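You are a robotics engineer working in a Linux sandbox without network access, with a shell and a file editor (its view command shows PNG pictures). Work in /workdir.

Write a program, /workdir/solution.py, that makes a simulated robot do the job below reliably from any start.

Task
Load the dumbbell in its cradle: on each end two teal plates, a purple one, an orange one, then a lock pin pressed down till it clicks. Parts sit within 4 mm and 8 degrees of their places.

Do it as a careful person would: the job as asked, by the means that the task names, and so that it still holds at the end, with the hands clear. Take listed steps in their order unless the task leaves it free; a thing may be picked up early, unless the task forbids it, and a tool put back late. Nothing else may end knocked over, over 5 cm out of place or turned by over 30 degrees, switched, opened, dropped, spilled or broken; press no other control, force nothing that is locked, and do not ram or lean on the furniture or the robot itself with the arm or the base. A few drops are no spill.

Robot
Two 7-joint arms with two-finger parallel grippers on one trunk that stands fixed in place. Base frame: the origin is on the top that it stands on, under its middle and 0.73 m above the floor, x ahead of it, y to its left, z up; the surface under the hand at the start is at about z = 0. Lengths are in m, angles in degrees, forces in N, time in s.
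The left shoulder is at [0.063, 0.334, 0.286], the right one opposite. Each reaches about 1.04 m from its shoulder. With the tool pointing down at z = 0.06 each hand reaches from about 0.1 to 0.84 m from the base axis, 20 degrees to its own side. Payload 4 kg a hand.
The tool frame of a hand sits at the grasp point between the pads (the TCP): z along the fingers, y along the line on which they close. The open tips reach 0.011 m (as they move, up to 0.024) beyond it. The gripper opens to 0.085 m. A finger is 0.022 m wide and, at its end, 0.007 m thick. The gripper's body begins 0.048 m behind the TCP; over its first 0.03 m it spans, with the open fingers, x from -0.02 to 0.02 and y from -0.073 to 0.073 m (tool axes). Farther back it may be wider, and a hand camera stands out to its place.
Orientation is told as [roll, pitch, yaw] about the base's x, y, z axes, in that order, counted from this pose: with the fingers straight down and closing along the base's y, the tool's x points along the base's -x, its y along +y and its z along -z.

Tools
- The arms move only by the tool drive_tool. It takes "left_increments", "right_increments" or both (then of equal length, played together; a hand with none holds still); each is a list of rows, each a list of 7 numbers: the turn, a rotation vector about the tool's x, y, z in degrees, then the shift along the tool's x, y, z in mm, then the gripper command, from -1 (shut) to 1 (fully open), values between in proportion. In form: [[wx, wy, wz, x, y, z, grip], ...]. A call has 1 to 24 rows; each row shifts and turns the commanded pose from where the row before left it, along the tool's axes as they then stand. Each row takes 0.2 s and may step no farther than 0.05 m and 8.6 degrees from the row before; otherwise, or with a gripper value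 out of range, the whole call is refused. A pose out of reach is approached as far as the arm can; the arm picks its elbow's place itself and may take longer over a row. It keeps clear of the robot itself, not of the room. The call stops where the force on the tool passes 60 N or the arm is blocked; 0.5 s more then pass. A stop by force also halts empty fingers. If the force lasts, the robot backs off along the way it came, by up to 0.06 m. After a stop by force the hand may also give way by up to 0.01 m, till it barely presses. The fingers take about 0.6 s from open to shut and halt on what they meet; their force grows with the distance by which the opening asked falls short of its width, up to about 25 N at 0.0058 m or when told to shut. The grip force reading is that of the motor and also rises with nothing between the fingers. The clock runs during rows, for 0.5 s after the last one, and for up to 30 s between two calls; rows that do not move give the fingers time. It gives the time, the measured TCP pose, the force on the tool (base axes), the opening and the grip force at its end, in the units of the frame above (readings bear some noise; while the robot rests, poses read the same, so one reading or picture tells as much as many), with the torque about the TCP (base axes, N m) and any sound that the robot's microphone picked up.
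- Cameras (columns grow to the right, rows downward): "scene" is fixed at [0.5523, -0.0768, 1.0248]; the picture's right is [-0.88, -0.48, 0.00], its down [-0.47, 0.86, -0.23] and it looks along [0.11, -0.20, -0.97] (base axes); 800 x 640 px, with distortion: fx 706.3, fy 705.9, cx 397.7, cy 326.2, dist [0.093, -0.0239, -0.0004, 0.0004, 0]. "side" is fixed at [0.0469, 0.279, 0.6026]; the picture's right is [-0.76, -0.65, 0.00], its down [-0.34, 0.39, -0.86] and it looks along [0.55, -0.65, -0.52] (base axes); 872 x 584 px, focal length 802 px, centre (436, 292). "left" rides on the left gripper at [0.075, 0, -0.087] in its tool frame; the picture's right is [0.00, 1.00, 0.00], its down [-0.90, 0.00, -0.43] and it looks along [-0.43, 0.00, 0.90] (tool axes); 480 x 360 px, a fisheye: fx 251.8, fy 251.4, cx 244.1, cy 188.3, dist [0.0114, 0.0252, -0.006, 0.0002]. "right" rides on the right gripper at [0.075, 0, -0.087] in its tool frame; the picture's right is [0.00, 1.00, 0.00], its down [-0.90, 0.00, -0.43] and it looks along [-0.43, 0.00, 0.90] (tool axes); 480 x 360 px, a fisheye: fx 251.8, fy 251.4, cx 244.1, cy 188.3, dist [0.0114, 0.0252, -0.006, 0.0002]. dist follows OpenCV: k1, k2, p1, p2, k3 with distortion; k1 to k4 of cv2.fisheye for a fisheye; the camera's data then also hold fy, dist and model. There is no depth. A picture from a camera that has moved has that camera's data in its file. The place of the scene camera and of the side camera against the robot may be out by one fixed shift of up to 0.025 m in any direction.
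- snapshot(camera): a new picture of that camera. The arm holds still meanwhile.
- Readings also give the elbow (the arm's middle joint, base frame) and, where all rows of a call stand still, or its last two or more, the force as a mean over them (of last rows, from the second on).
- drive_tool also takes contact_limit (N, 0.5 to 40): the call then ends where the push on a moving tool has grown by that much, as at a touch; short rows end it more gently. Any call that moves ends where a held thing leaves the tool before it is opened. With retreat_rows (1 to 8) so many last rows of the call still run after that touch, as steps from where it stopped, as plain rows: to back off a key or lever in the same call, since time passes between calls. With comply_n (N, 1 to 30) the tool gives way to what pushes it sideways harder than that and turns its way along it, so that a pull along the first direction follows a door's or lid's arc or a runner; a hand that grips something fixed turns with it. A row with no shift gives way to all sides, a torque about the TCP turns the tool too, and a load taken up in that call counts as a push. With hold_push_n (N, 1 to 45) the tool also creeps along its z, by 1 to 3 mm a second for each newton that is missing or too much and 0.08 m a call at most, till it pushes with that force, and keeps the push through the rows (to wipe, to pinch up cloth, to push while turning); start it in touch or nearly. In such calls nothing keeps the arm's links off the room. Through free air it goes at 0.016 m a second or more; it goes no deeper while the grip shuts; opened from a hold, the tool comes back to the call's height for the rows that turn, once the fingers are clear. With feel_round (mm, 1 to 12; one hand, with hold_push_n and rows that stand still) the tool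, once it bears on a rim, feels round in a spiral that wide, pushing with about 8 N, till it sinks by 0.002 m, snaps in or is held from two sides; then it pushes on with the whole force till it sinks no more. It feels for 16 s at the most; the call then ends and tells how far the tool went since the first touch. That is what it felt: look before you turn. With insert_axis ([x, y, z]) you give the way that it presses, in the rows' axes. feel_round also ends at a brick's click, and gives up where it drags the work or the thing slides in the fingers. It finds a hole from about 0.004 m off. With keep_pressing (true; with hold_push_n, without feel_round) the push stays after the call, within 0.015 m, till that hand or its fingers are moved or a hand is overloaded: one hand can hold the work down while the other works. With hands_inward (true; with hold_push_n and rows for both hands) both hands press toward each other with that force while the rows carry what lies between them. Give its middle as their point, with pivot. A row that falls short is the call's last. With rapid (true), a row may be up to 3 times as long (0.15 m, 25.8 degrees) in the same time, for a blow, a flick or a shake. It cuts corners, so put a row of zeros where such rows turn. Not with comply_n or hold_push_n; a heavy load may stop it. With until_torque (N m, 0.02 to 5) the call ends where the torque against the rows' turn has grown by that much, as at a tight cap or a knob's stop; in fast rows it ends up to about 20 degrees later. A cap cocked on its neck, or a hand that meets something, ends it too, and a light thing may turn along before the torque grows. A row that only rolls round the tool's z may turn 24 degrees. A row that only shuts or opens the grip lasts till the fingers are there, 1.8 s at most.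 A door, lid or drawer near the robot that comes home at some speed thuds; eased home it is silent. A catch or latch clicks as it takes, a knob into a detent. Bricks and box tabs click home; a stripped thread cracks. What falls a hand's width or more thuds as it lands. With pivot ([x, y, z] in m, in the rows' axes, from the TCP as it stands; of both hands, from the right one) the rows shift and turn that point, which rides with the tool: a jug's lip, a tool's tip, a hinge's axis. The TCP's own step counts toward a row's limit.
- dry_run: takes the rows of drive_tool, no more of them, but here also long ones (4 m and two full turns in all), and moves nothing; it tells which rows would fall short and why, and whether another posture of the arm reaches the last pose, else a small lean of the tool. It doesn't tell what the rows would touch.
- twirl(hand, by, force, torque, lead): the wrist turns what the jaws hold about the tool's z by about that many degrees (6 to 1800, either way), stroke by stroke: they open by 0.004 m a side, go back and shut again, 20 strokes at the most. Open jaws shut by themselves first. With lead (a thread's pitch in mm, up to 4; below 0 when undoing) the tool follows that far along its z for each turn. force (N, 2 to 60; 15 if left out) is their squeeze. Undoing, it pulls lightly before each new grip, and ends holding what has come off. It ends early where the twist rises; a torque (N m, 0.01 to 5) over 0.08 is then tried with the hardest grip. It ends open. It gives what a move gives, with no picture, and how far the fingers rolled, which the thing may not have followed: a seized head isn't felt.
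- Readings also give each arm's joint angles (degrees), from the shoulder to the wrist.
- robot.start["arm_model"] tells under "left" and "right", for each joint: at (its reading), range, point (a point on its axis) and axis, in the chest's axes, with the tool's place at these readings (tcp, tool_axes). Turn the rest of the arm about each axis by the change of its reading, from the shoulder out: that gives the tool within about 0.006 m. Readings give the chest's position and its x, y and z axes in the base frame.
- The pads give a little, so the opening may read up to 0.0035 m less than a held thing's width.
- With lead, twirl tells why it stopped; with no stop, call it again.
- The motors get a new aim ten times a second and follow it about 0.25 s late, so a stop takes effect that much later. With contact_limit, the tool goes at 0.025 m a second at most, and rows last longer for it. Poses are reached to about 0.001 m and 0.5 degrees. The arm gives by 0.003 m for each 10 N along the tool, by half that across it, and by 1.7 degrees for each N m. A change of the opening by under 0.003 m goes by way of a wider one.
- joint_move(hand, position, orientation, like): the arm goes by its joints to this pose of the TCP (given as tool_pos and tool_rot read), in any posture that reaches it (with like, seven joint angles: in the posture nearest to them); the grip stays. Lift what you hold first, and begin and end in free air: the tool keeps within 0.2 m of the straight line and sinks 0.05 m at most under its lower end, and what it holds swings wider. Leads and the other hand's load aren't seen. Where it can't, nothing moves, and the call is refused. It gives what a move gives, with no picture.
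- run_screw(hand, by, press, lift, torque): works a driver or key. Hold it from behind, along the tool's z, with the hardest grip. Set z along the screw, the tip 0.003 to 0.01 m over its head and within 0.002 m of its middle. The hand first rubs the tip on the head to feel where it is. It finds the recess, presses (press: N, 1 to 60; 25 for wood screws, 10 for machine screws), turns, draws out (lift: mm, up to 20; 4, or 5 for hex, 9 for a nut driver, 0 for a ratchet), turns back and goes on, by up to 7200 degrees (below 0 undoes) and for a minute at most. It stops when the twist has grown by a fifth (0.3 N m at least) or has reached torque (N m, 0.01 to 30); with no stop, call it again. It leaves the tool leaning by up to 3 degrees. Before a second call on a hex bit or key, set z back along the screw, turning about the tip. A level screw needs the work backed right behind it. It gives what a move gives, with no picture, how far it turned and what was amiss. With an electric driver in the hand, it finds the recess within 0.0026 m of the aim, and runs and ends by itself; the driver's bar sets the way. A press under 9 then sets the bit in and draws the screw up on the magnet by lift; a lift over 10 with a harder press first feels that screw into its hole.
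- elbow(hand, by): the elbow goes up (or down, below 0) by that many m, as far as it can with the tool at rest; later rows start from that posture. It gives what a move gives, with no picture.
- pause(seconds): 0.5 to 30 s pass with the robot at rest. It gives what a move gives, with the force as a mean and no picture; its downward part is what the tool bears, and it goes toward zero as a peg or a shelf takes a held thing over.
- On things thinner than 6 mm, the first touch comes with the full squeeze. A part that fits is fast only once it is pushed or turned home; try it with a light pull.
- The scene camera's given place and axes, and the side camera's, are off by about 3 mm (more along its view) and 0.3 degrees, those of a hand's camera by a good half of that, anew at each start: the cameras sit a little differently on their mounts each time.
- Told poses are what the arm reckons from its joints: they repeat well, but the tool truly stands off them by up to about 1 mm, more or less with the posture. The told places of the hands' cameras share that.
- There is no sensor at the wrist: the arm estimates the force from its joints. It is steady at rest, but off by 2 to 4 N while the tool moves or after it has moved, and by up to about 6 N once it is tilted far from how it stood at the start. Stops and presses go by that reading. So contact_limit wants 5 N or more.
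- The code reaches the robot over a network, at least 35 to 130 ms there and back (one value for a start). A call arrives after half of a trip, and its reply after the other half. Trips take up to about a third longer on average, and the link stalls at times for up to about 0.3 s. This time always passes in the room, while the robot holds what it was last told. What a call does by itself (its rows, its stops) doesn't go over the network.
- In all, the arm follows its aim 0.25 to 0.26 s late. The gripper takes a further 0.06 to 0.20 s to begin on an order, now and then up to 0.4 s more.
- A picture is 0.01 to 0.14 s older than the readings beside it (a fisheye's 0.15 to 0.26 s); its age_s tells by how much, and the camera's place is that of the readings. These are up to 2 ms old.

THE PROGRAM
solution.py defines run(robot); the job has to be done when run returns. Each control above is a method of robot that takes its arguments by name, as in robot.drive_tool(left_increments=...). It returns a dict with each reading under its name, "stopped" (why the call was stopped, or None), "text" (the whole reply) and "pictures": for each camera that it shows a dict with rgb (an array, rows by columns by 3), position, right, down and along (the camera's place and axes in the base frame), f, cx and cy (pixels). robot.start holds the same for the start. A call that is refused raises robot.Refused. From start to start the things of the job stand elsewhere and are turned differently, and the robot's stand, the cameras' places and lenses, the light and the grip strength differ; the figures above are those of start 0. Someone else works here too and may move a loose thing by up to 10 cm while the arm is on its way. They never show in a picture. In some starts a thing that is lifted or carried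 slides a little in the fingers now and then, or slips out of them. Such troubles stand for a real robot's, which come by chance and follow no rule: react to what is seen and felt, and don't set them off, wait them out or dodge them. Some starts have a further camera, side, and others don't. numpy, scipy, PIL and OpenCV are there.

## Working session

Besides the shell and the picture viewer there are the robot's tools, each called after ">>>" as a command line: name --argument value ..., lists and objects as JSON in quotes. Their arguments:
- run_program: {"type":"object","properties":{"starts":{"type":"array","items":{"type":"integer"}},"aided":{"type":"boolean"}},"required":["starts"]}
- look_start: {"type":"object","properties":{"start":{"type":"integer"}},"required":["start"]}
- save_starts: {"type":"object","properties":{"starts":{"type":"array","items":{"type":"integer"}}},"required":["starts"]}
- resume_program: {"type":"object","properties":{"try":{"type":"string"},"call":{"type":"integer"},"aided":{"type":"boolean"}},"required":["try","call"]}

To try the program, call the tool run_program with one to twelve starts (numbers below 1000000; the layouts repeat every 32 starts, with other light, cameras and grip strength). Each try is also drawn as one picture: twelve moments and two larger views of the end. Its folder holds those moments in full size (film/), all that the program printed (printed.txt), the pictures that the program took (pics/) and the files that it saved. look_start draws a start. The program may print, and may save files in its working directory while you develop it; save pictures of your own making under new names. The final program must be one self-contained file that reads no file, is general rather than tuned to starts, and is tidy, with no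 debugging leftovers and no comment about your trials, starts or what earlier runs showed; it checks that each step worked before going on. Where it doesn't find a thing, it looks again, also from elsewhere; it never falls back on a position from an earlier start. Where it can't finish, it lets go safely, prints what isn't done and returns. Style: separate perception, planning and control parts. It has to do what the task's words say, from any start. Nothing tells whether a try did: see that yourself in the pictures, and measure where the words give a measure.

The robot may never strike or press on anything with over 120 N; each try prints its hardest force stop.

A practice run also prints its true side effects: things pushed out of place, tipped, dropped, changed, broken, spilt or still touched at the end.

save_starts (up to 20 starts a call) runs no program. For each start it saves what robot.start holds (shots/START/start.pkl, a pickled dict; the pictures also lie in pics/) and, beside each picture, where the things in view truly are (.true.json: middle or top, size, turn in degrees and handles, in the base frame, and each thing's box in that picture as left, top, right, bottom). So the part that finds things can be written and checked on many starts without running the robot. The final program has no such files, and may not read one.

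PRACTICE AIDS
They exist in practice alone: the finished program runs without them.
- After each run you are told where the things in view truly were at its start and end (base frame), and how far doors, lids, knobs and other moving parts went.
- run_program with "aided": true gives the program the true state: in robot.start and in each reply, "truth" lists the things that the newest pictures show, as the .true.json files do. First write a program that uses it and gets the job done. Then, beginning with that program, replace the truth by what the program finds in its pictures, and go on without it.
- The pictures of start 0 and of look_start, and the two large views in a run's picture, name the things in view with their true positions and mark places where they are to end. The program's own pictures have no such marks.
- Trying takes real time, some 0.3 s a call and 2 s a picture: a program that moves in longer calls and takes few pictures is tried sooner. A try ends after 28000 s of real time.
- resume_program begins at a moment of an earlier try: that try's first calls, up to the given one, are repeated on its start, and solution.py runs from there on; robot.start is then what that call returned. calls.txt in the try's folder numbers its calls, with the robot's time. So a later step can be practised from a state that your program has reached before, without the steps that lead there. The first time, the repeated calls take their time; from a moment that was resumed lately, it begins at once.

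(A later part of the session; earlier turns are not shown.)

```bash
cd /workdir && cat src/54_planner.py src/56_agenda.py
```

```text
# ======================================================================================
# Planning, part 3: motions that keep clear of everything
# ======================================================================================

Placement = namedtuple("Placement", "berth seat short")
Transfer = namedtuple("Transfer", "thing grasp placement")
Haul = namedtuple("Haul", "rack grasp goal")
# A push from start to end, which should take the thing to its home. The arm gives, so it is aimed beyond.
Stroke = namedtuple("Stroke", "thing home opening start end overruns force")

HOVER, RETREAT, LIFT, HEADROOM = 70 * MM, 60 * MM, 30 * MM, 12 * MM
TRAVEL_MARGIN = 16 * MM
SLIDE_ROOM = 20 * MM                # under a carried thing, which may slide down in the fingers
STEEPEST_LEAN = 66
STRADDLE_OPENING = 28 * MM
SHOVE_OVERRUN, SHOVE_FORCE = 2 * MM, 18
PRESS_OVERRUNS, PRESS_FORCE = np.arange(3, 16, 3) * MM, 35

# The room behind the cradle in which the leaflet leans, and where its foot is, from the cradle's middle.
BACKDROP_FOOT, BACKDROP_SLOPE = -42 * MM, 0.65
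BACKDROP = Shape([prism((-420, 420), [(0, 0), (-270 * BACKDROP_SLOPE, 270), (-360, 270), (-360, 0)])])


def backdrop(cradle, things):
    """The room that is kept free for the leaflet. It begins behind any part that has rolled that far."""
    feet = [(apply(inverse(cradle.frame), thing.skin) @ (Y + BACKDROP_SLOPE * Z)).min()
            for thing in things if thing.kind in ("pin", *PLATE_RADIUS)]
    return Thing("backdrop", BACKDROP, cradle.frame @ pose(min([BACKDROP_FOOT, *feet]) * Y))


@functools.lru_cache(maxsize=None)
def hand_skin(gap_mm):
    return np.vstack([gripper_shape(gap_mm).skin, WRIST.skin])


class Planner:
    """Plans among a set of things. Close work keeps the margin; chance varies the choices."""

    def __init__(self, reach, things, margin, chance=lambda: 0.0):
        self.reach, self.things, self.margin, self.chance = reach, list(things), margin, chance
        backdrops = [backdrop(thing, things) for thing in things if thing.kind == "cradle"]
        self.obstacles = {obstacle: obstacle.bounds for obstacle in (BENCH, *backdrops, *things)}
        self.grasps = functools.lru_cache(None)(lambda thing: list(grasps_for(thing)))
        self.can_grip = functools.lru_cache(None)(self._can_grip)

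    def supposing(self, gone=(), added=()):
        things = [thing for thing in self.things if thing not in gone]
        return Planner(self.reach, [*things, *added], self.margin, self.chance)

    def _touched(self, points, margin, ignored=()):
        """The obstacles that come nearer to the points than the margin."""
        coordinates = np.ascontiguousarray(points.T)
        for obstacle, (low, high) in self.obstacles.items():
            if obstacle not in ignored:
                near = np.ones(len(points), bool)
                for values, least, most in zip(coordinates, low - margin, high + margin):
                    near &= (values > least) & (values < most)
                if near.any() and obstacle.clearance(points[near], margin + MM) < margin:
                    yield obstacle

    def _sweeps(self, skin, frames, margin, ignored=()):
        """Whether the points keep the margin in all the frames."""
        return not any(any(self._touched(apply(frame, skin), margin, ignored)) for frame in frames)

    def _passes(self, opening, *waypoints, ignored=()):
        """Whether the hand can go straight from pose to pose in close work."""
        tools = [waypoints[0], *self.reach.path(waypoints, 10 * MM)]
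        return self.reach.allows(waypoints) and self._sweeps(hand_skin(round(opening / MM)), tools, self.margin, ignored)

    def route(self, start, end, opening, load=None):
        """Waypoints up, across and down, as low as is safe. The load is a thing in the tool frame."""
        skin = hand_skin(round(opening / MM))
        skin = skin if load is None else np.vstack([skin, load.skin])
        beside = [list(self._touched(apply(tool, skin), MM)) for tool in (start, end)]
        for height in np.arange(max(start[2, 3], end[2, 3]), 0.42, 15 * MM):
            ends = [self.reach.within(shifted(tool, (height - tool[2, 3]) * Z)) for tool in (start, end)]
            across = [ends[0], *map(self.reach.within, self.reach.path(ends, 40 * MM))]
            margin = np.clip(np.linalg.norm(ends[1][:3, 3] - ends[0][:3, 3]) / 2, MM, TRAVEL_MARGIN)
            tools = [*ends, *self.reach.path(across, 20 * MM)]
            legs = [self.reach.path(leg, 10 * MM) for leg in ((start, ends[0]), (end, ends[1]))]
            if (self.reach.allows(across[1:]) and self._sweeps(skin, tools, margin)
                    and (load is None or self._sweeps(load.skin, pose(-SLIDE_ROOM * Z) @ tools, margin / 2))
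                    and all(self._sweeps(skin, leg, MM, near) for leg, near in zip(legs, beside))):
                return [*across, end]
        return None

    def _can_grip(self, thing, grasp):
        tool = thing.frame @ grasp.stance
        return (self._passes(grasp.width, tool, ignored=[thing]) and self._passes(grasp.opening, tool)
                and self._passes(grasp.opening, tool, self.reach.backed(tool, HOVER)))

    def lifted(self, tool):
        return self.reach.within(shifted(tool, LIFT * Z))

    def _is_vacant(self, thing, berth, seat):
        """Whether the thing itself can slide into the seat."""
        frames = [berth.frame(seat, short) for short in np.arange(3 * MM, berth.lead + 5 * MM, 5 * MM)]
        others = [obstacle for obstacle in self.obstacles if obstacle.kind in ("backdrop", berth.host.kind)]
        return self._sweeps(thing.shape.skin, frames, 0, [thing, *others])

    def placement(self, thing, grasp, berth, seat):
        """How far the hand can take the thing into the seat and still let go; None if not far enough."""
        def tool(short):
            return berth.frame(seat, short) @ grasp.hold

        opening = min(grasp.width + RELEASE_PLAY, FULL_OPENING)
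        if not self._passes(grasp.width, tool(berth.slack), tool(berth.lead), ignored=[thing]):
            return None
        for short in np.arange(0, berth.slack + MM / 2, MM):
            if self._passes(opening, tool(short), ignored=[thing]):
                clear = self._passes(opening, tool(short), self.reach.backed(tool(short), RETREAT), ignored=[thing])
                return Placement(berth, seat, short) if clear else None
        return None

    def transfer(self, thing, berth, held=None):
        """The easiest way to take the thing to the berth, or None. It may be held in some grasp already."""
        if not self._is_vacant(thing, berth, berth.seats[0]):
            return None
        grasps = [held] if held else self.grasps(thing)
        stances, holds = np.array([(grasp.stance, grasp.hold) for grasp in grasps]).swapaxes(0, 1)
        places = berth.host.frame @ np.array(berth.seats) @ holds[:, None]
        lined_up = pose(-berth.lead * berth.host.frame[:3, :3] @ berth.inward) @ places
        costs = self.reach.effort(thing.frame @ stances) + [grasp.cost + self.chance() for grasp in grasps]
        costs = costs[:, None] + np.maximum(self.reach.effort(places), self.reach.effort(lined_up))
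        costs[lean_of(places) > STEEPEST_LEAN] = np.inf
        while np.isfinite(costs.min()):
            chosen, seat = np.unravel_index(costs.argmin(), costs.shape)
            grasp = grasps[chosen]
            if not (held or self.can_grip(thing, grasp)):
                costs[chosen] = np.inf
                continue
            placement = self.placement(thing, grasp, berth, berth.seats[seat])
            if placement and self.carry(thing, grasp, self.lifted(thing.frame @ grasp.stance), placement):
                return Transfer(thing, grasp, placement)
            costs[(np.abs(places - places[chosen, seat]) < [0.03, 0.03, 0.03, 3 * MM]).all((2, 3))] = np.inf
        return None

    def carry(self, thing, grasp, start, placement):
        """The route of a held thing to a little above where it is lined up."""
        berth = placement.berth
        end = self.reach.within(shifted(berth.frame(placement.seat, berth.lead) @ grasp.hold, HEADROOM * Z))
        return self.supposing([thing]).route(start, end, grasp.width, thing.at(inverse(grasp.hold)))

    def haul(self, rack, riders, goal):
        """Slides a rack, with what stands in it, straight to the goal."""
        shift = goal[:3, 3] - rack.position
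        frames = [pose(share * shift) for share in np.linspace(0, 1, 13)[1:]]
        points = np.vstack([thing.skin for thing in (rack, *riders)])
        if not self._sweeps(points, frames, self.margin, [BENCH, rack, *riders]):
            return None
        for grasp in sorted(grasps_for(rack), key=lambda g: g.cost + self.reach.effort(rack.frame @ g.stance)):
            start, end = rack.frame @ grasp.stance, goal @ grasp.stance
            if (self.can_grip(rack, grasp)
                    and self._passes(grasp.opening, start, end, self.reach.backed(end, RETREAT),
                                     ignored=[rack, *riders])):
                return Haul(rack, grasp, goal)
        return None

    def _clearest(self, pairs, opening, ignored):
        """The easiest of some straight strokes that the hand can make."""
        for start, end in sorted(pairs, key=lambda pair: self.reach.effort(pair[0]) + self.chance()):
            if self._passes(opening, self.reach.backed(start, HOVER), start, end, ignored=ignored):
                return start, end
        return None

    def shove(self, dumbbell, end):
        """Pushes the plates of one end home with the sides of the fingers, astride the sleeve.

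        A bar that stands out to this end is pushed on till it is in the middle of the cradle.
        """
        bar, plates = dumbbell.bar, dumbbell.plates(end)
        home, loose = plate_place(len(plates) - 1), dumbbell.looseness(end)
        behind = PLATE_THICKNESS[plates[-1].kind] / 2 + FINGER_HALF_WIDTH
        pairs = []
        for spin, flip in itertools.product(range(-40, 41, 10), (1, -1)):
            axes = turn(X, spin) @ axes_from(-Z, flip * Y)
            astride = pose(axes @ [0, 0, 7 * MM - finger_reach(STRADDLE_OPENING)], axes)
            start, stop = (bar.frame @ shifted(astride, end * (middle + behind) * X)
                           for middle in (home + max(loose, 0) + 9 * MM, home))
            pairs.append((self.reach.within(start, 4), stop))
        stroke = self._clearest(pairs, STRADDLE_OPENING, plates)
        overrun = SHOVE_OVERRUN + np.clip(end * dumbbell.offset[0], 0, 3 * MM)
        return stroke and Stroke(plates[-1], shifted(plates[-1].frame, -end * loose * bar.axis), STRADDLE_OPENING,
                                 *stroke, [overrun], SHOVE_FORCE)

    def press(self, dumbbell, end):
        """Presses a pin down with the tips of the shut fingers, clear of the plates."""
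        bar, pin, rise = dumbbell.bar, dumbbell.pin(end), dumbbell.pin_rise(end)
        top = pin_mouth(end) + PIN_HEAD * Z + end * 4.5 * MM * X
        pairs = []
        for spin, flip in itertools.product((0, -8, 8, -16, 16), (1, -1)):
            axes = turn(X, spin) @ axes_from(-Z, flip * Y)
            pairs.append([bar.frame @ pose(top + above * Z - finger_reach(0) * axes[:, 2], axes)
                          for above in (max(rise, 5 * MM) + 8 * MM, 0)])
        stroke = self._clearest(pairs, 0.0, [pin])
        return stroke and Stroke(pin, shifted(pin.frame, -rise * Z), 0.0, *stroke, PRESS_OVERRUNS, PRESS_FORCE)

    def vantage(self, target, yaw, slant, distance):
        """A clear pose from which the camera looks at the target, slanted towards its own side."""
        for less, farther in itertools.product((0, 8, 16, 24), (0, 0.04, 0.08)):
            axes = downward(yaw)
            axes = turn(axes[:, 1], angle_between(Z, CAMERA_SIGHT) - slant + less) @ axes
            for lean in range(0, 45, 5):
                outward = turn(np.cross(target - self.reach.shoulder, Z), lean)
                tool = viewpoint(target, outward @ axes, distance + farther)
                if self.reach.allows(tool):
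                    if self._sweeps(hand_skin(round(FULL_OPENING / MM)), [tool], TRAVEL_MARGIN):
                        return tool
                    break
        return None
# ======================================================================================
# Planning, part 4: what to do next
# ======================================================================================

MARGINS = (2.5 * MM, 1.2 * MM, 0.0)


class Agenda:
    """Chooses the next step from the state of the scene."""

    def __init__(self, reach, scene):
        self.reach, self.scene = reach, scene
        self.rack_homes = []
        self.steps_taken = self.setbacks = 0
        self._random = np.random.default_rng(0)

    def planner(self, margin=MARGINS[0]):
        return Planner(self.reach, self.scene.things, margin, lambda: min(self.setbacks, 3) * self._random.random())

    def next_step(self):
        """The first step that can be done, with as wide a margin as possible; None if there is none."""
        self.steps_taken += 1
        steps = (step for margin in MARGINS for step in self._options(self.planner(margin)))
        return next(filter(None, steps), None)

    def way_back(self, thing, grasp, origin):
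        """Where to put a held thing that cannot go on, standing or lying as it did at its origin."""
        before = thing.at(origin)
        spots = self._free_spots(thing, origin[2, 3] - before.skin[:, 2].min())
        berths = self._free_blocks(thing) if thing.kind == "pin" and is_upright(before) else []
        berths += [] if self.scene.rack_of(before) else [bench_berth([origin])]
        berths += [bench_berth([pose(spot, origin[:3, :3])]) for spot in spots]
        plans = (self.planner(margin).transfer(thing, berth, grasp) for berth in berths for margin in MARGINS)
        return next(filter(None, plans), None)

    def note_haul(self, rack):
        """Remembers where a rack stood before it was first hauled."""
        if all(rack is not self._rack_from(home) for home in self.rack_homes):
            self.rack_homes.append(rack.frame)

    def undone(self):
        """What is still to do, in words."""
        if not (self.scene.of("cradle") and self.scene.of("bar")):
            return ["the bar or its cradle was not found, so nothing could be checked"]
        dumbbell = Dumbbell(self.scene)
        left = [] if dumbbell.seated else ["the bar is not seated in the cradle"]
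        for end, name in ENDS.items():
            if lacking := LOADING_ORDER[len(dumbbell.plates(end)):]:
                left.append(f"the {name} end lacks plates ({', '.join(lacking)})")
            if not dumbbell.in_order(end) or not dumbbell.is_tight(end):
                left.append(f"the plates on the {name} end are not in their places")
            if not dumbbell.is_locked(end):
                left.append(f"the {name} end is not locked")
        return left + ["a rack is not back in its place" for _ in self._strayed_racks()]

    def _options(self, planner):
        dumbbell = Dumbbell(self.scene)
        if not all(map(dumbbell.in_order, ENDS)):
            return
        for end in ENDS:
            if not dumbbell.is_tight(end):
                yield planner.shove(dumbbell, end)
                return
        loose_pins = [pin for pin in self.scene.of("pin") if pin not in map(dumbbell.pin, ENDS)]
        fewest = min(len(dumbbell.plates(end)) for end in ENDS)
        if fewest < len(LOADING_ORDER):
            for pin in loose_pins:
                if (np.abs(apply(inverse(dumbbell.cradle.frame), pin.position)[:2]) < (0.165, 0.075)).all():
                    yield from self._parking(planner, pin)
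            if dumbbell.seated:
                yield from self._clearing_for(self._loading, planner, loose_pins)
            else:
                yield from self._clearing_for(self._seating, planner, loose_pins)
            return
        for end, pin in itertools.product(ENDS, loose_pins):
            if not dumbbell.pin(end) and is_upright(pin):
                yield planner.transfer(pin, hole_berth(dumbbell.bar, end))
        for pin in loose_pins:
            yield from self._parking(planner, pin)
        for end in ENDS:
            if dumbbell.pin(end) and not dumbbell.is_locked(end):
                yield planner.press(dumbbell, end)
        for rack, home in self._strayed_racks():
            yield planner.haul(rack, self.scene.riders(rack), home)

    def _clearing_for(self, options, planner, pins):
        """The options; failing those, the parking of a pin that stands in their way."""
        yield from options(planner)
        for gone in (*([pin] for pin in pins), pins):
            if any(options(planner.supposing(gone))):
                for pin in gone:
                    yield from self._parking(planner, pin)

    def _seating(self, planner):
        """The bar into the cradle: a quarter turn at a time if it is rolled, by way of a freer place if hemmed in."""
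        dumbbell = Dumbbell(self.scene)
        bar, berths = dumbbell.bar, [cradle_berth(dumbbell.cradle)]
        if dumbbell.roll > (100 if dumbbell.in_cradle else 30):
            berths.append(cradle_berth(dumbbell.cradle, (-90, 90)))
        for berth in berths:
            yield planner.transfer(bar, berth)
        level = turn(np.cross(Z, bar.axis), 90 - angle_between(bar.axis, Z)) @ bar.frame[:3, :3]
        for spot, yaw in itertools.product(self._free_spots(bar, COLLAR_RADIUS), range(0, 360, 45)):
            moved = bar.at(pose(spot, turn(Z, yaw - bearing(bar.axis)) @ level))
            aside = planner.transfer(bar, bench_berth([moved.frame]))
            if aside and any(planner.supposing([bar], [moved]).transfer(moved, berth) for berth in berths):
                yield aside

    def _loading(self, planner):
        """The next plate onto the lighter end; if it cannot go there at once, it is first put handier."""
        dumbbell = Dumbbell(self.scene)
        end = min(ENDS, key=lambda end: len(dumbbell.plates(end)))
        index = len(dumbbell.plates(end))
        berth = sleeve_berth(dumbbell.bar, end, index)
        entry = berth.frame(berth.seats[0], berth.lead)[:3, 3]
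        plates = sorted((plate for plate in self.scene.of(LOADING_ORDER[index]) if plate not in dumbbell.parts()),
                        key=lambda plate: np.linalg.norm(plate.position - entry))
        for plate in plates:
            yield planner.transfer(plate, berth)
            if not self.scene.rack_of(plate):
                yield from self._standing_up(planner, plate, berth)
        for plate in plates:
            if self.scene.rack_of(plate):
                yield from self._fetching(planner, self.scene.rack_of(plate), plate, berth)

    def _standing_up(self, planner, plate, berth):
        """A plate that fell badly is stood on its rim at a free spot, from where it can go to the berth."""
        for spot in self._free_spots(plate, PLATE_RADIUS[plate.kind]):
            stood = [plate.at(pose(spot, turn(Z, yaw))) for yaw in range(0, 180, 30)]
            ways = [side * trial.axis for trial in stood for side in (1, -1)
                    if planner.supposing([plate], [trial]).transfer(trial, berth)]
            if ways:
                yield planner.transfer(plate, bench_berth(spun(spot, ways, 15)))

    def _fetching(self, planner, rack, plate, berth):
        """Hauls of a rack, shortest first, after which the plate is well within reach."""
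        riders = self.scene.riders(rack)
        nearer = rack.axis * np.sign(rack.axis @ (self.reach.shoulder - rack.position))
        for spare, distance, skew in itertools.product((12 * MM, 3 * MM), np.arange(20, 131, 10) * MM, (0, -20, 20)):
            way = turn(Z, skew) @ nearer
            short = planner.supposing([rack, *riders], [thing.at(shifted(thing.frame, (distance - spare) * way))
                                                        for thing in (rack, *riders) if thing is not plate])
            moved = plate.at(shifted(plate.frame, (distance - spare) * way))
            if short.supposing(added=[moved]).transfer(moved, berth):
                yield planner.haul(rack, riders, shifted(rack.frame, distance * way))

    def _parking(self, planner, pin):
        """The pin into the block of a rack; if it lies badly for that, to a free spot first."""
        if self.scene.rack_of(pin) or not any(planner.can_grip(pin, grasp) for grasp in planner.grasps(pin)):
            return
        berths = self._free_blocks(pin)
        for berth in berths:
            yield planner.transfer(pin, berth)
        if not is_upright(pin):
            spot = self._free_spots(pin, PIN_RADIUS)[0]
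            ways = [heading(degrees) for degrees in range(0, 360, 45)]
            for way in sorted(ways, key=lambda way: angle_between(way, pin.axis)):
                laid = pin.at(pose(spot, axes_along(way)))
                if any(planner.supposing([pin], [laid]).transfer(laid, berth) for berth in berths):
                    yield planner.transfer(pin, bench_berth(spun(spot, [way], 15)))

    def _free_blocks(self, pin):
        """The berths for the pin in the racks that carry no other pin, the nearest first."""
        racks = [rack for rack in self.scene.of("rack")
                 if all(thing.kind != "pin" or thing is pin for thing in self.scene.riders(rack))]
        racks.sort(key=lambda rack: np.linalg.norm(rack.position - self.reach.shoulder))
        return [block_berth(rack) for rack in racks]

    def _free_spots(self, thing, height):
        """A few places over the bench, beside the cradle, that have much room round them."""
        spots = apply(self.scene.one("cradle").frame,
                      lattice((*range(-260, -179, 20), 180, 200), range(0, 121, 20), [height / MM]))
        room = [min(other.clearance(spot[None], 70 * MM) for other in self.scene.without(thing)) for spot in spots]
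        chosen = []
        for spot in spots[np.argsort(0.02 * np.linalg.norm(spots - thing.position, axis=1) - room)]:
            if all(np.linalg.norm(spot - other) > 55 * MM for other in (thing.position, *chosen)):
                chosen.append(spot)
        return chosen[:3]

    def _rack_from(self, home):
        return min(self.scene.of("rack"), key=lambda rack: np.linalg.norm(rack.position - home[:3, 3]))

    def _strayed_racks(self):
        """The racks that were hauled away, each with the frame that it came from."""
        for home in self.rack_homes:
            rack = self._rack_from(home)
            if np.linalg.norm(rack.position - home[:3, 3]) > 12 * MM:
                yield rack, pose(home[:3, 3], rack.frame[:3, :3])
```

```bash
cd /workdir && cat src/60_arm.py src/70_skills.py src/80_job.py
```

```text
# ======================================================================================
# Control, part 1: one arm
# ======================================================================================

class Trouble(Exception):
    """A step did not go as planned."""


def between(start, end, share):
    return start @ twist_pose(share * pose_twist(inverse(start) @ end))


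class Arm:
    """Moves one hand in the base frame. `aim` is the pose last commanded."""

    MAX_ROWS = 24

    def __init__(self, robot, hand):
        self.robot, self.hand = robot, hand
        self.reply = robot.start
        self.reach = Reach(robot.start, hand)
        self.camera = Camera()
        self.aim = self.tool
        self.opening = self.gap

    def _read(self, name):
        return np.array(self.reply[f"{self.hand}_{name}"], float)

    @property
    def tool(self):
        axes = Rotation.from_euler("xyz", self._read("tool_rot"), degrees=True).as_matrix()
        return pose(self._read("tool_pos"), axes @ DOWN)

    @property
    def gap(self):
        return float(self._read("finger_gap"))

    @property
    def heard_click(self):
        return any(sound in str(self.reply.get("heard")) for sound in ("snap", "click"))

    def _row(self, start, end):
        twist = pose_twist(inverse(start) @ end)
        command = np.clip(2 * self.opening / FULL_OPENING - 1, -1, 1)
        return [float(value) for value in (*np.degrees(twist[3:]), *(twist[:3] / MM), command)]

    def _aim_after_stop(self, poses):
        """A stop leaves the aim on the rows' line, as far along as the tool got."""
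        tool = self.tool
        passed = [between(start, end, share) for start, end in zip(poses, poses[1:])
                  for share in np.linspace(0, 1, 26)]
        nearest = min(passed, key=lambda frame: np.linalg.norm(frame[:3, 3] - tool[:3, 3]))
        off, askew = separation(nearest, tool)
        return nearest if off < 3 * MM and askew < 2 else tool

    def _drive(self, poses, **options):
        """Drives through the poses, one row each. Returns why it stopped early, or None."""
        for first in range(0, len(poses), self.MAX_ROWS):
            batch = [self.aim, *poses[first:first + self.MAX_ROWS]]
            rows = [self._row(start, end) for start, end in zip(batch, batch[1:])]
            self.reply = self.robot.drive_tool(**{f"{self.hand}_increments": rows}, **options)
            if self.reply["stopped"]:
                self.aim = self._aim_after_stop(batch)
                return self.reply["stopped"]
            self.aim = batch[-1]
        return None

    def move(self, *waypoints, step=30 * MM, rest=0):
        """Moves through free air, then stands still for some rows."""
        poses = self.reach.path([self.aim, *waypoints], step)
        if not rest and all(np.allclose(frame, self.aim, atol=1e-4) for frame in poses):
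            return
        stopped = self._drive(poses + poses[-1:] * rest)
        if stopped:
            raise Trouble(f"the {self.hand} arm was stopped: {stopped}")
        off, askew = separation(self.tool, self.aim)
        if off > 8 * MM or askew > 4:
            self.aim = self.tool
            raise Trouble(f"the {self.hand} arm fell short by {off / MM:.0f} mm and {askew:.0f} degrees")

    def feel(self, *waypoints, force, step=5 * MM):
        """Moves slowly till it meets that force. Returns how far short of the last waypoint it ended."""
        way = [self.aim, *waypoints]
        self._drive(self.reach.path(way, step, swing=3), contact_limit=force)
        return (way[-1] - self.tool)[:3, 3] @ unit((way[-1] - way[-2])[:3, 3])

    def set_opening(self, opening):
        self.opening = min(opening, FULL_OPENING)
        self._drive([self.aim])

    def raise_elbow(self):
        self.reply = self.robot.elbow(hand=self.hand, by=0.2)

    def trim(self):
        """At rest, takes up half of the lag between aim and tool; the rest is friction, which varies."""
        self.aim = between(self.aim, self.tool, 0.5)

    def look(self):
        """A picture from the hand's camera; the arm has to be at rest."""
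        self.trim()
        picture = self.robot.snapshot(camera=self.hand)["pictures"][self.hand]
        return View(picture, self.camera, [Thing("gripper", gripper_shape(round(self.gap / MM)), self.tool)])
# ======================================================================================
# Control, part 2: carrying out the steps, and checking each
# ======================================================================================

STILL_ROWS = 3
TOUCH_FORCE, HAUL_FORCE = 10, 30
SEATING_OVERRUN = 3 * MM
EMPTY_STEP, LOADED_STEP = 45 * MM, 22 * MM
# Where a way in is tried, one try after the other: how far (mm) beside the seat, in two directions.
NUDGES = ((0, 0), (2, 0), (-2, 0), (4, 0), (-4, 0), (0, 1.8), (0, -1.8))


class Worker:
    """Does the agenda's steps with one arm and keeps the scene up to date."""

    def __init__(self, arm, scene, agenda):
        self.arm, self.reach, self.scene, self.agenda = arm, arm.reach, scene, agenda
        self.taken = None               # the thing in the fingers, its grasp and the frame that it came from

    def perform(self, step):
        {Transfer: self._transfer, Haul: self._haul, Stroke: self._stroke}[type(step)](*step)

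    # ---- getting about and looking

    def _follow(self, route, opening):
        if route is None:
            raise Trouble("there is no free way for the hand")
        self.arm.move(route[0])
        self.arm.opening = opening
        self.arm.move(*route[1:-1], step=LOADED_STEP if self.taken else EMPTY_STEP)
        self.arm.move(route[-1], rest=STILL_ROWS)

    def travel(self, tool, opening, planner=None):
        if self.taken:
            raise Trouble("the hand is not free")
        self._follow((planner or self.agenda.planner()).route(self.arm.aim, tool, opening), opening)

    def look_from(self, sights, planner=None):
        """Pictures for the sights (target, yaw, slant, distance) that the hand can take safely."""
        planner, views = planner or self.agenda.planner(), []
        for tool in (planner.vantage(*sight) for sight in sights):
            if tool is not None:
                self.travel(tool, FULL_OPENING, planner)
                views.append(self.arm.look())
        return views

    def examine_bar(self, slant):
        """Looks at the bar from both its sides. Returns whether that showed its roll."""
        bar = self.scene.one("bar")
        views = self.look_from([(bar.position, bearing(bar.axis) + side, slant, 0.22) for side in (90, 270)])
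        clear = bool(views) and self.scene.examine_bar(views)
        Dumbbell(self.scene).square_up()
        return clear

    def _check(self, thing, view):
        """Refits a thing that should stand in view, with what it stands on or carries."""
        dumbbell = Dumbbell(self.scene)
        if dumbbell.seated and thing in (dumbbell.bar, *dumbbell.parts()):
            gone = thing in dumbbell.refit([view], [] if thing is dumbbell.bar else [thing])
        else:
            load = self.scene.riders(thing) if thing.kind == "rack" else []
            gone = thing not in (BENCH, dumbbell.cradle) and self.scene.confirm(thing, [view], load=load) is False
        if gone:
            raise Trouble(f"the {name_of(thing)} is not where it should be")

    # ---- gripping

    def _descend(self, tool):
        if self.arm.feel(self.reach.backed(tool, 0.6 * HOVER), tool, force=TOUCH_FORCE) > 2.5 * MM:
            raise Trouble("the fingers met something on their way down")

    def _take(self, thing, grasp):
        self.travel(self.reach.backed(thing.frame @ grasp.stance, HOVER), grasp.opening)
        self._check(thing, self.arm.look())
        if not self.agenda.planner(-MM).can_grip(thing, grasp):
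            raise Trouble(f"the {name_of(thing)} lies too badly for this grip")
        self._descend(thing.frame @ grasp.stance)
        self.arm.set_opening(0)
        if abs(self.arm.gap + MM - grasp.width) > 3.5 * MM:
            self.arm.set_opening(grasp.opening)
            raise Trouble(f"the fingers did not close on the {name_of(thing)}")

    def _withdraw(self):
        self.arm.move(self.reach.backed(self.arm.aim, RETREAT), step=15 * MM, rest=STILL_ROWS)

    def _let_go(self, opening):
        self.arm.set_opening(opening)
        self.taken = None
        self._withdraw()

    def _grasp_as_seen(self, thing, grasp, view):
        """The grasp, corrected for how the thing now sits in the fingers."""
        thing.frame = self.arm.tool @ inverse(grasp.hold)
        if self.arm.gap < grasp.width / 2 or self.scene.confirm_held(thing, self.arm.tool, [view]) is False:
            raise Trouble(f"the {name_of(thing)} is not in the fingers as it should be")
        return grasp.holding(thing, self.arm.tool)

    # ---- the steps

    def _transfer(self, thing, grasp, placement):
        self._take(thing, grasp)
        rack, grip = self.scene.rack_of(thing), self.arm.aim
        self.taken = thing, grasp, grip @ inverse(grasp.hold)
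        self.arm.move(self.agenda.planner().lifted(grip), step=10 * MM, rest=STILL_ROWS)
        view = self.arm.look()
        self._grasp_as_seen(thing, grasp, view)
        if rack and self.scene.confirm(rack, [view], load=[r for r in self.scene.riders(rack) if r is not thing]) is False:
            self.arm.feel(grip, force=TOUCH_FORCE)
            self._let_go(grasp.opening)
            raise Trouble(f"the rack came along with the {name_of(thing)}")
        self._deliver(thing, grasp, placement)

    def _deliver(self, thing, grasp, placement):
        """Carries the held thing to its berth and lets it go there."""
        self._follow(self.agenda.planner().carry(thing, grasp.holding(thing, self.arm.tool), self.arm.aim, placement), 0)
        berth, seat = placement.berth, placement.seat
        short = self._insert(thing, grasp, berth, seat)
        self._let_go(grasp.width + RELEASE_PLAY)
        thing.frame = berth.resting(seat, short)
        if thing.kind == "bar":
            self.examine_bar(35)
        else:
            self._check(thing, self.arm.look())

    def _insert(self, thing, grasp, berth, seat):
        """Takes the held thing into its seat. Returns how far short of the seat it is."""
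        for nudge in NUDGES:
            view = self.arm.look()
            seen = self._grasp_as_seen(thing, grasp, view)
            self._check(berth.host, view)
            plans = (self.agenda.planner(margin).placement(thing, seen, berth, seat) for margin in MARGINS)
            placement = next(filter(None, plans), None)
            if placement is None:
                raise Trouble(f"the {name_of(thing)} sits too badly in the fingers")
            aimed = placement.short or -SEATING_OVERRUN
            nudged = berth.nudged(seat, seen.hold, nudge)
            start, goal = (berth.frame(nudged, short) @ seen.hold for short in (berth.lead, aimed))
            self.arm.move(start, step=10 * MM, rest=2)
            self.arm.trim()
            short = aimed + self.arm.feel(goal, force=berth.force, step=berth.pace)
            if self.arm.gap < grasp.width / 2:
                raise Trouble(f"the {name_of(thing)} slipped out of the fingers")
            if short <= berth.slack + berth.grace:
                return short
            self.arm.move(start, step=10 * MM, rest=STILL_ROWS)
        raise Trouble(f"the {name_of(thing)} would not go into its place")

    def _haul(self, rack, grasp, goal):
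        self.agenda.note_haul(rack)
        self._take(rack, grasp)
        start = self.arm.tool
        short = self.arm.feel(goal @ grasp.stance, force=HAUL_FORCE)
        displace([rack, *self.scene.riders(rack)], shifted(rack.frame, (self.arm.tool - start)[:3, 3] * [1, 1, 0]))
        self._let_go(grasp.opening)
        self._check(rack, self.arm.look())
        if short > 10 * MM:
            raise Trouble("the rack would not slide")

    def _stroke(self, thing, home, opening, start, end, overruns, force):
        self.travel(self.reach.backed(start, HOVER), opening)
        self._descend(start)
        way, arrived = unit((end - start)[:3, 3]), False
        for overrun in overruns:
            short = self.arm.feel(shifted(end, overrun * way), force=force, step=3 * MM) - overrun
            arrived = self.arm.heard_click or short < MM
            if arrived or self.arm.reply["stopped"]:
                break
        self.arm.move(shifted(self.arm.aim, -5 * MM * way), step=5 * MM)
        self._withdraw()
        if thing.kind == "pin":
            if not arrived:
                raise Trouble("the pin did not click home")
            self.scene.clicked.append(thing)
        thing.frame = home
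        self._check(thing, self.arm.look())

    # ---- after a setback

    def _still_holds(self):
        return self.taken and self.arm.gap > self.taken[1].width / 2

    def put_back(self):
        """Takes what the hand still holds back to a safe place, and gets the hand clear."""
        if not self._still_holds():
            return self._let_go(self.arm.gap + RELEASE_PLAY)
        thing, grasp, origin = self.taken
        thing.frame = self.arm.tool @ inverse(grasp.hold)
        way_back = self.agenda.way_back(thing, grasp.holding(thing, self.arm.tool), origin)
        if way_back is None:
            raise Trouble(f"there is no way back for the {name_of(thing)}")
        return self._deliver(*way_back)

    def put_down(self):
        """Lowers what the hand holds onto whatever lies under it, and lets go."""
        if self._still_holds():
            self.arm.feel(shifted(self.arm.aim, -self.arm.aim[2, 3] * Z), force=TOUCH_FORCE)
        self._let_go(self.arm.gap + RELEASE_PLAY)
# ======================================================================================
# The job
# ======================================================================================

IDLE_PLACE = (0.35, 0.35, 0.38)
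SAFE_HEIGHT = 0.33
# Poses of the working hand that leave the scene camera a free view of the bench.
PARKING_POSES = [pose((0.27, -0.36, SAFE_HEIGHT), downward(90)), pose((0.30, -0.12, SAFE_HEIGHT), downward(90))]
WORK_AREA = ((0.33, -0.7), (0.8, 0.0))
# What the hand's camera looks at, from the cradle: x, y, the tool's yaw, the slant and the distance.
SURVEY_SIGHTS = [(-0.15, 0.12, 90, 22, 0.33), (0.15, 0.12, 90, 22, 0.33), (0.0, 0.10, 180, 12, 0.30),
                 (0.19, 0.18, 270, 15, 0.31), (0.0, 0.16, 270, 20, 0.33), (-0.19, 0.18, 270, 15, 0.31)]
SURVEY_AREA = ((-0.42, -0.2), (0.36, 0.42))
SURVEY_SHIFTS = [(0, 0, 0), (0.04, -0.05, 25), (-0.05, 0.05, -25)]
MOST_STEPS, MOST_SETBACKS = 70, 12


class Job:
    """Looks, plans and works till the dumbbell is loaded or nothing more can be done."""

    def __init__(self, robot):
        self.robot, self.scene = robot, Scene()
        self.idle_arm, self.arm = Arm(robot, "left"), Arm(robot, "right")
        self.agenda = Agenda(self.arm.reach, self.scene)
        self.worker = Worker(self.arm, self.scene, self.agenda)
        self.shifts = itertools.cycle(SURVEY_SHIFTS)

    def _make_room(self):
        self.idle_arm.move(pose(IDLE_PLACE, self.idle_arm.aim[:3, :3]), step=45 * MM)
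        self.arm.move(shifted(self.arm.aim, max(SAFE_HEIGHT - self.arm.aim[2, 3], 0) * Z))
        self.arm.raise_elbow()

    def _sight_cradle(self):
        """The cradle as the scene camera shows it, which is only roughly in its place."""
        for parking in PARKING_POSES:
            self.arm.move(parking, step=45 * MM)
            view = View(self.robot.snapshot(camera="scene")["pictures"]["scene"], Camera())
            for frame, rating in Search([view], *WORK_AREA).candidates("cradle", 3)[:1]:
                if rating >= KIT["cradle"][1]:
                    return make("cradle", frame if frame[0, 0] > 0 else turned(frame, Z, 180))
        raise Trouble("the cradle is not in sight")

    def _survey(self):
        """Finds all the things of the job, looking again from elsewhere while one is missing."""
        known_bars = self.scene.of("bar")
        for _ in SURVEY_SHIFTS:
            cradle = self.scene.one("cradle") if self.scene.of("cradle") else self._sight_cradle()
            planner = Planner(self.arm.reach, self.scene.things or [cradle], MARGINS[0])
            dx, dy, twist = next(self.shifts)
            views = self.worker.look_from([(cradle.position + (x + dx, y + dy, 0), yaw + twist, slant, distance)
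                                           for x, y, yaw, slant, distance in SURVEY_SIGHTS], planner)
            self.scene.update(views, *(cradle.position[:2] + corner for corner in SURVEY_AREA))
            if not self.scene.missing():
                break
        if not (self.scene.of("cradle") and self.scene.of("bar")):
            raise Trouble("not found: " + ", ".join(self.scene.missing()))
        if self.scene.of("bar") != known_bars:
            if not self.scene.examine_bar(views) or Dumbbell(self.scene).roll > 15:
                self.worker.examine_bar(45)
        Dumbbell(self.scene).square_up()

    def _work(self):
        """Does steps till there is none left that a fresh survey bears out."""
        self._survey()
        surveys = 1
        while self.agenda.steps_taken < MOST_STEPS:
            step = self.agenda.next_step()
            if step:
                self.worker.perform(step)
                surveys = 0
            elif surveys < (len(SURVEY_SHIFTS) if self.agenda.undone() else 1):
                self._survey()
                surveys += 1
            else:
                return

    def _succeeds(self, action):
        try:
            action()
            return True
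        except (Trouble, self.robot.Refused) as trouble:
            print(f"Setback: {trouble}.")
            self.agenda.setbacks += 1
            return False

    def run(self):
        """Returns what is not done, in words."""
        self._succeeds(self._make_room)
        while self.agenda.setbacks < MOST_SETBACKS and not self._succeeds(self._work):
            if not self._succeeds(self.worker.put_back):
                self._succeeds(self.worker.put_down)
        self._succeeds(lambda: self.worker.travel(PARKING_POSES[0], FULL_OPENING))
        return self.agenda.undone()


def run(robot):
    undone = Job(robot).run()
    print("Not done: " + "; ".join(undone) + "." if undone else "The dumbbell is loaded and locked.")
```

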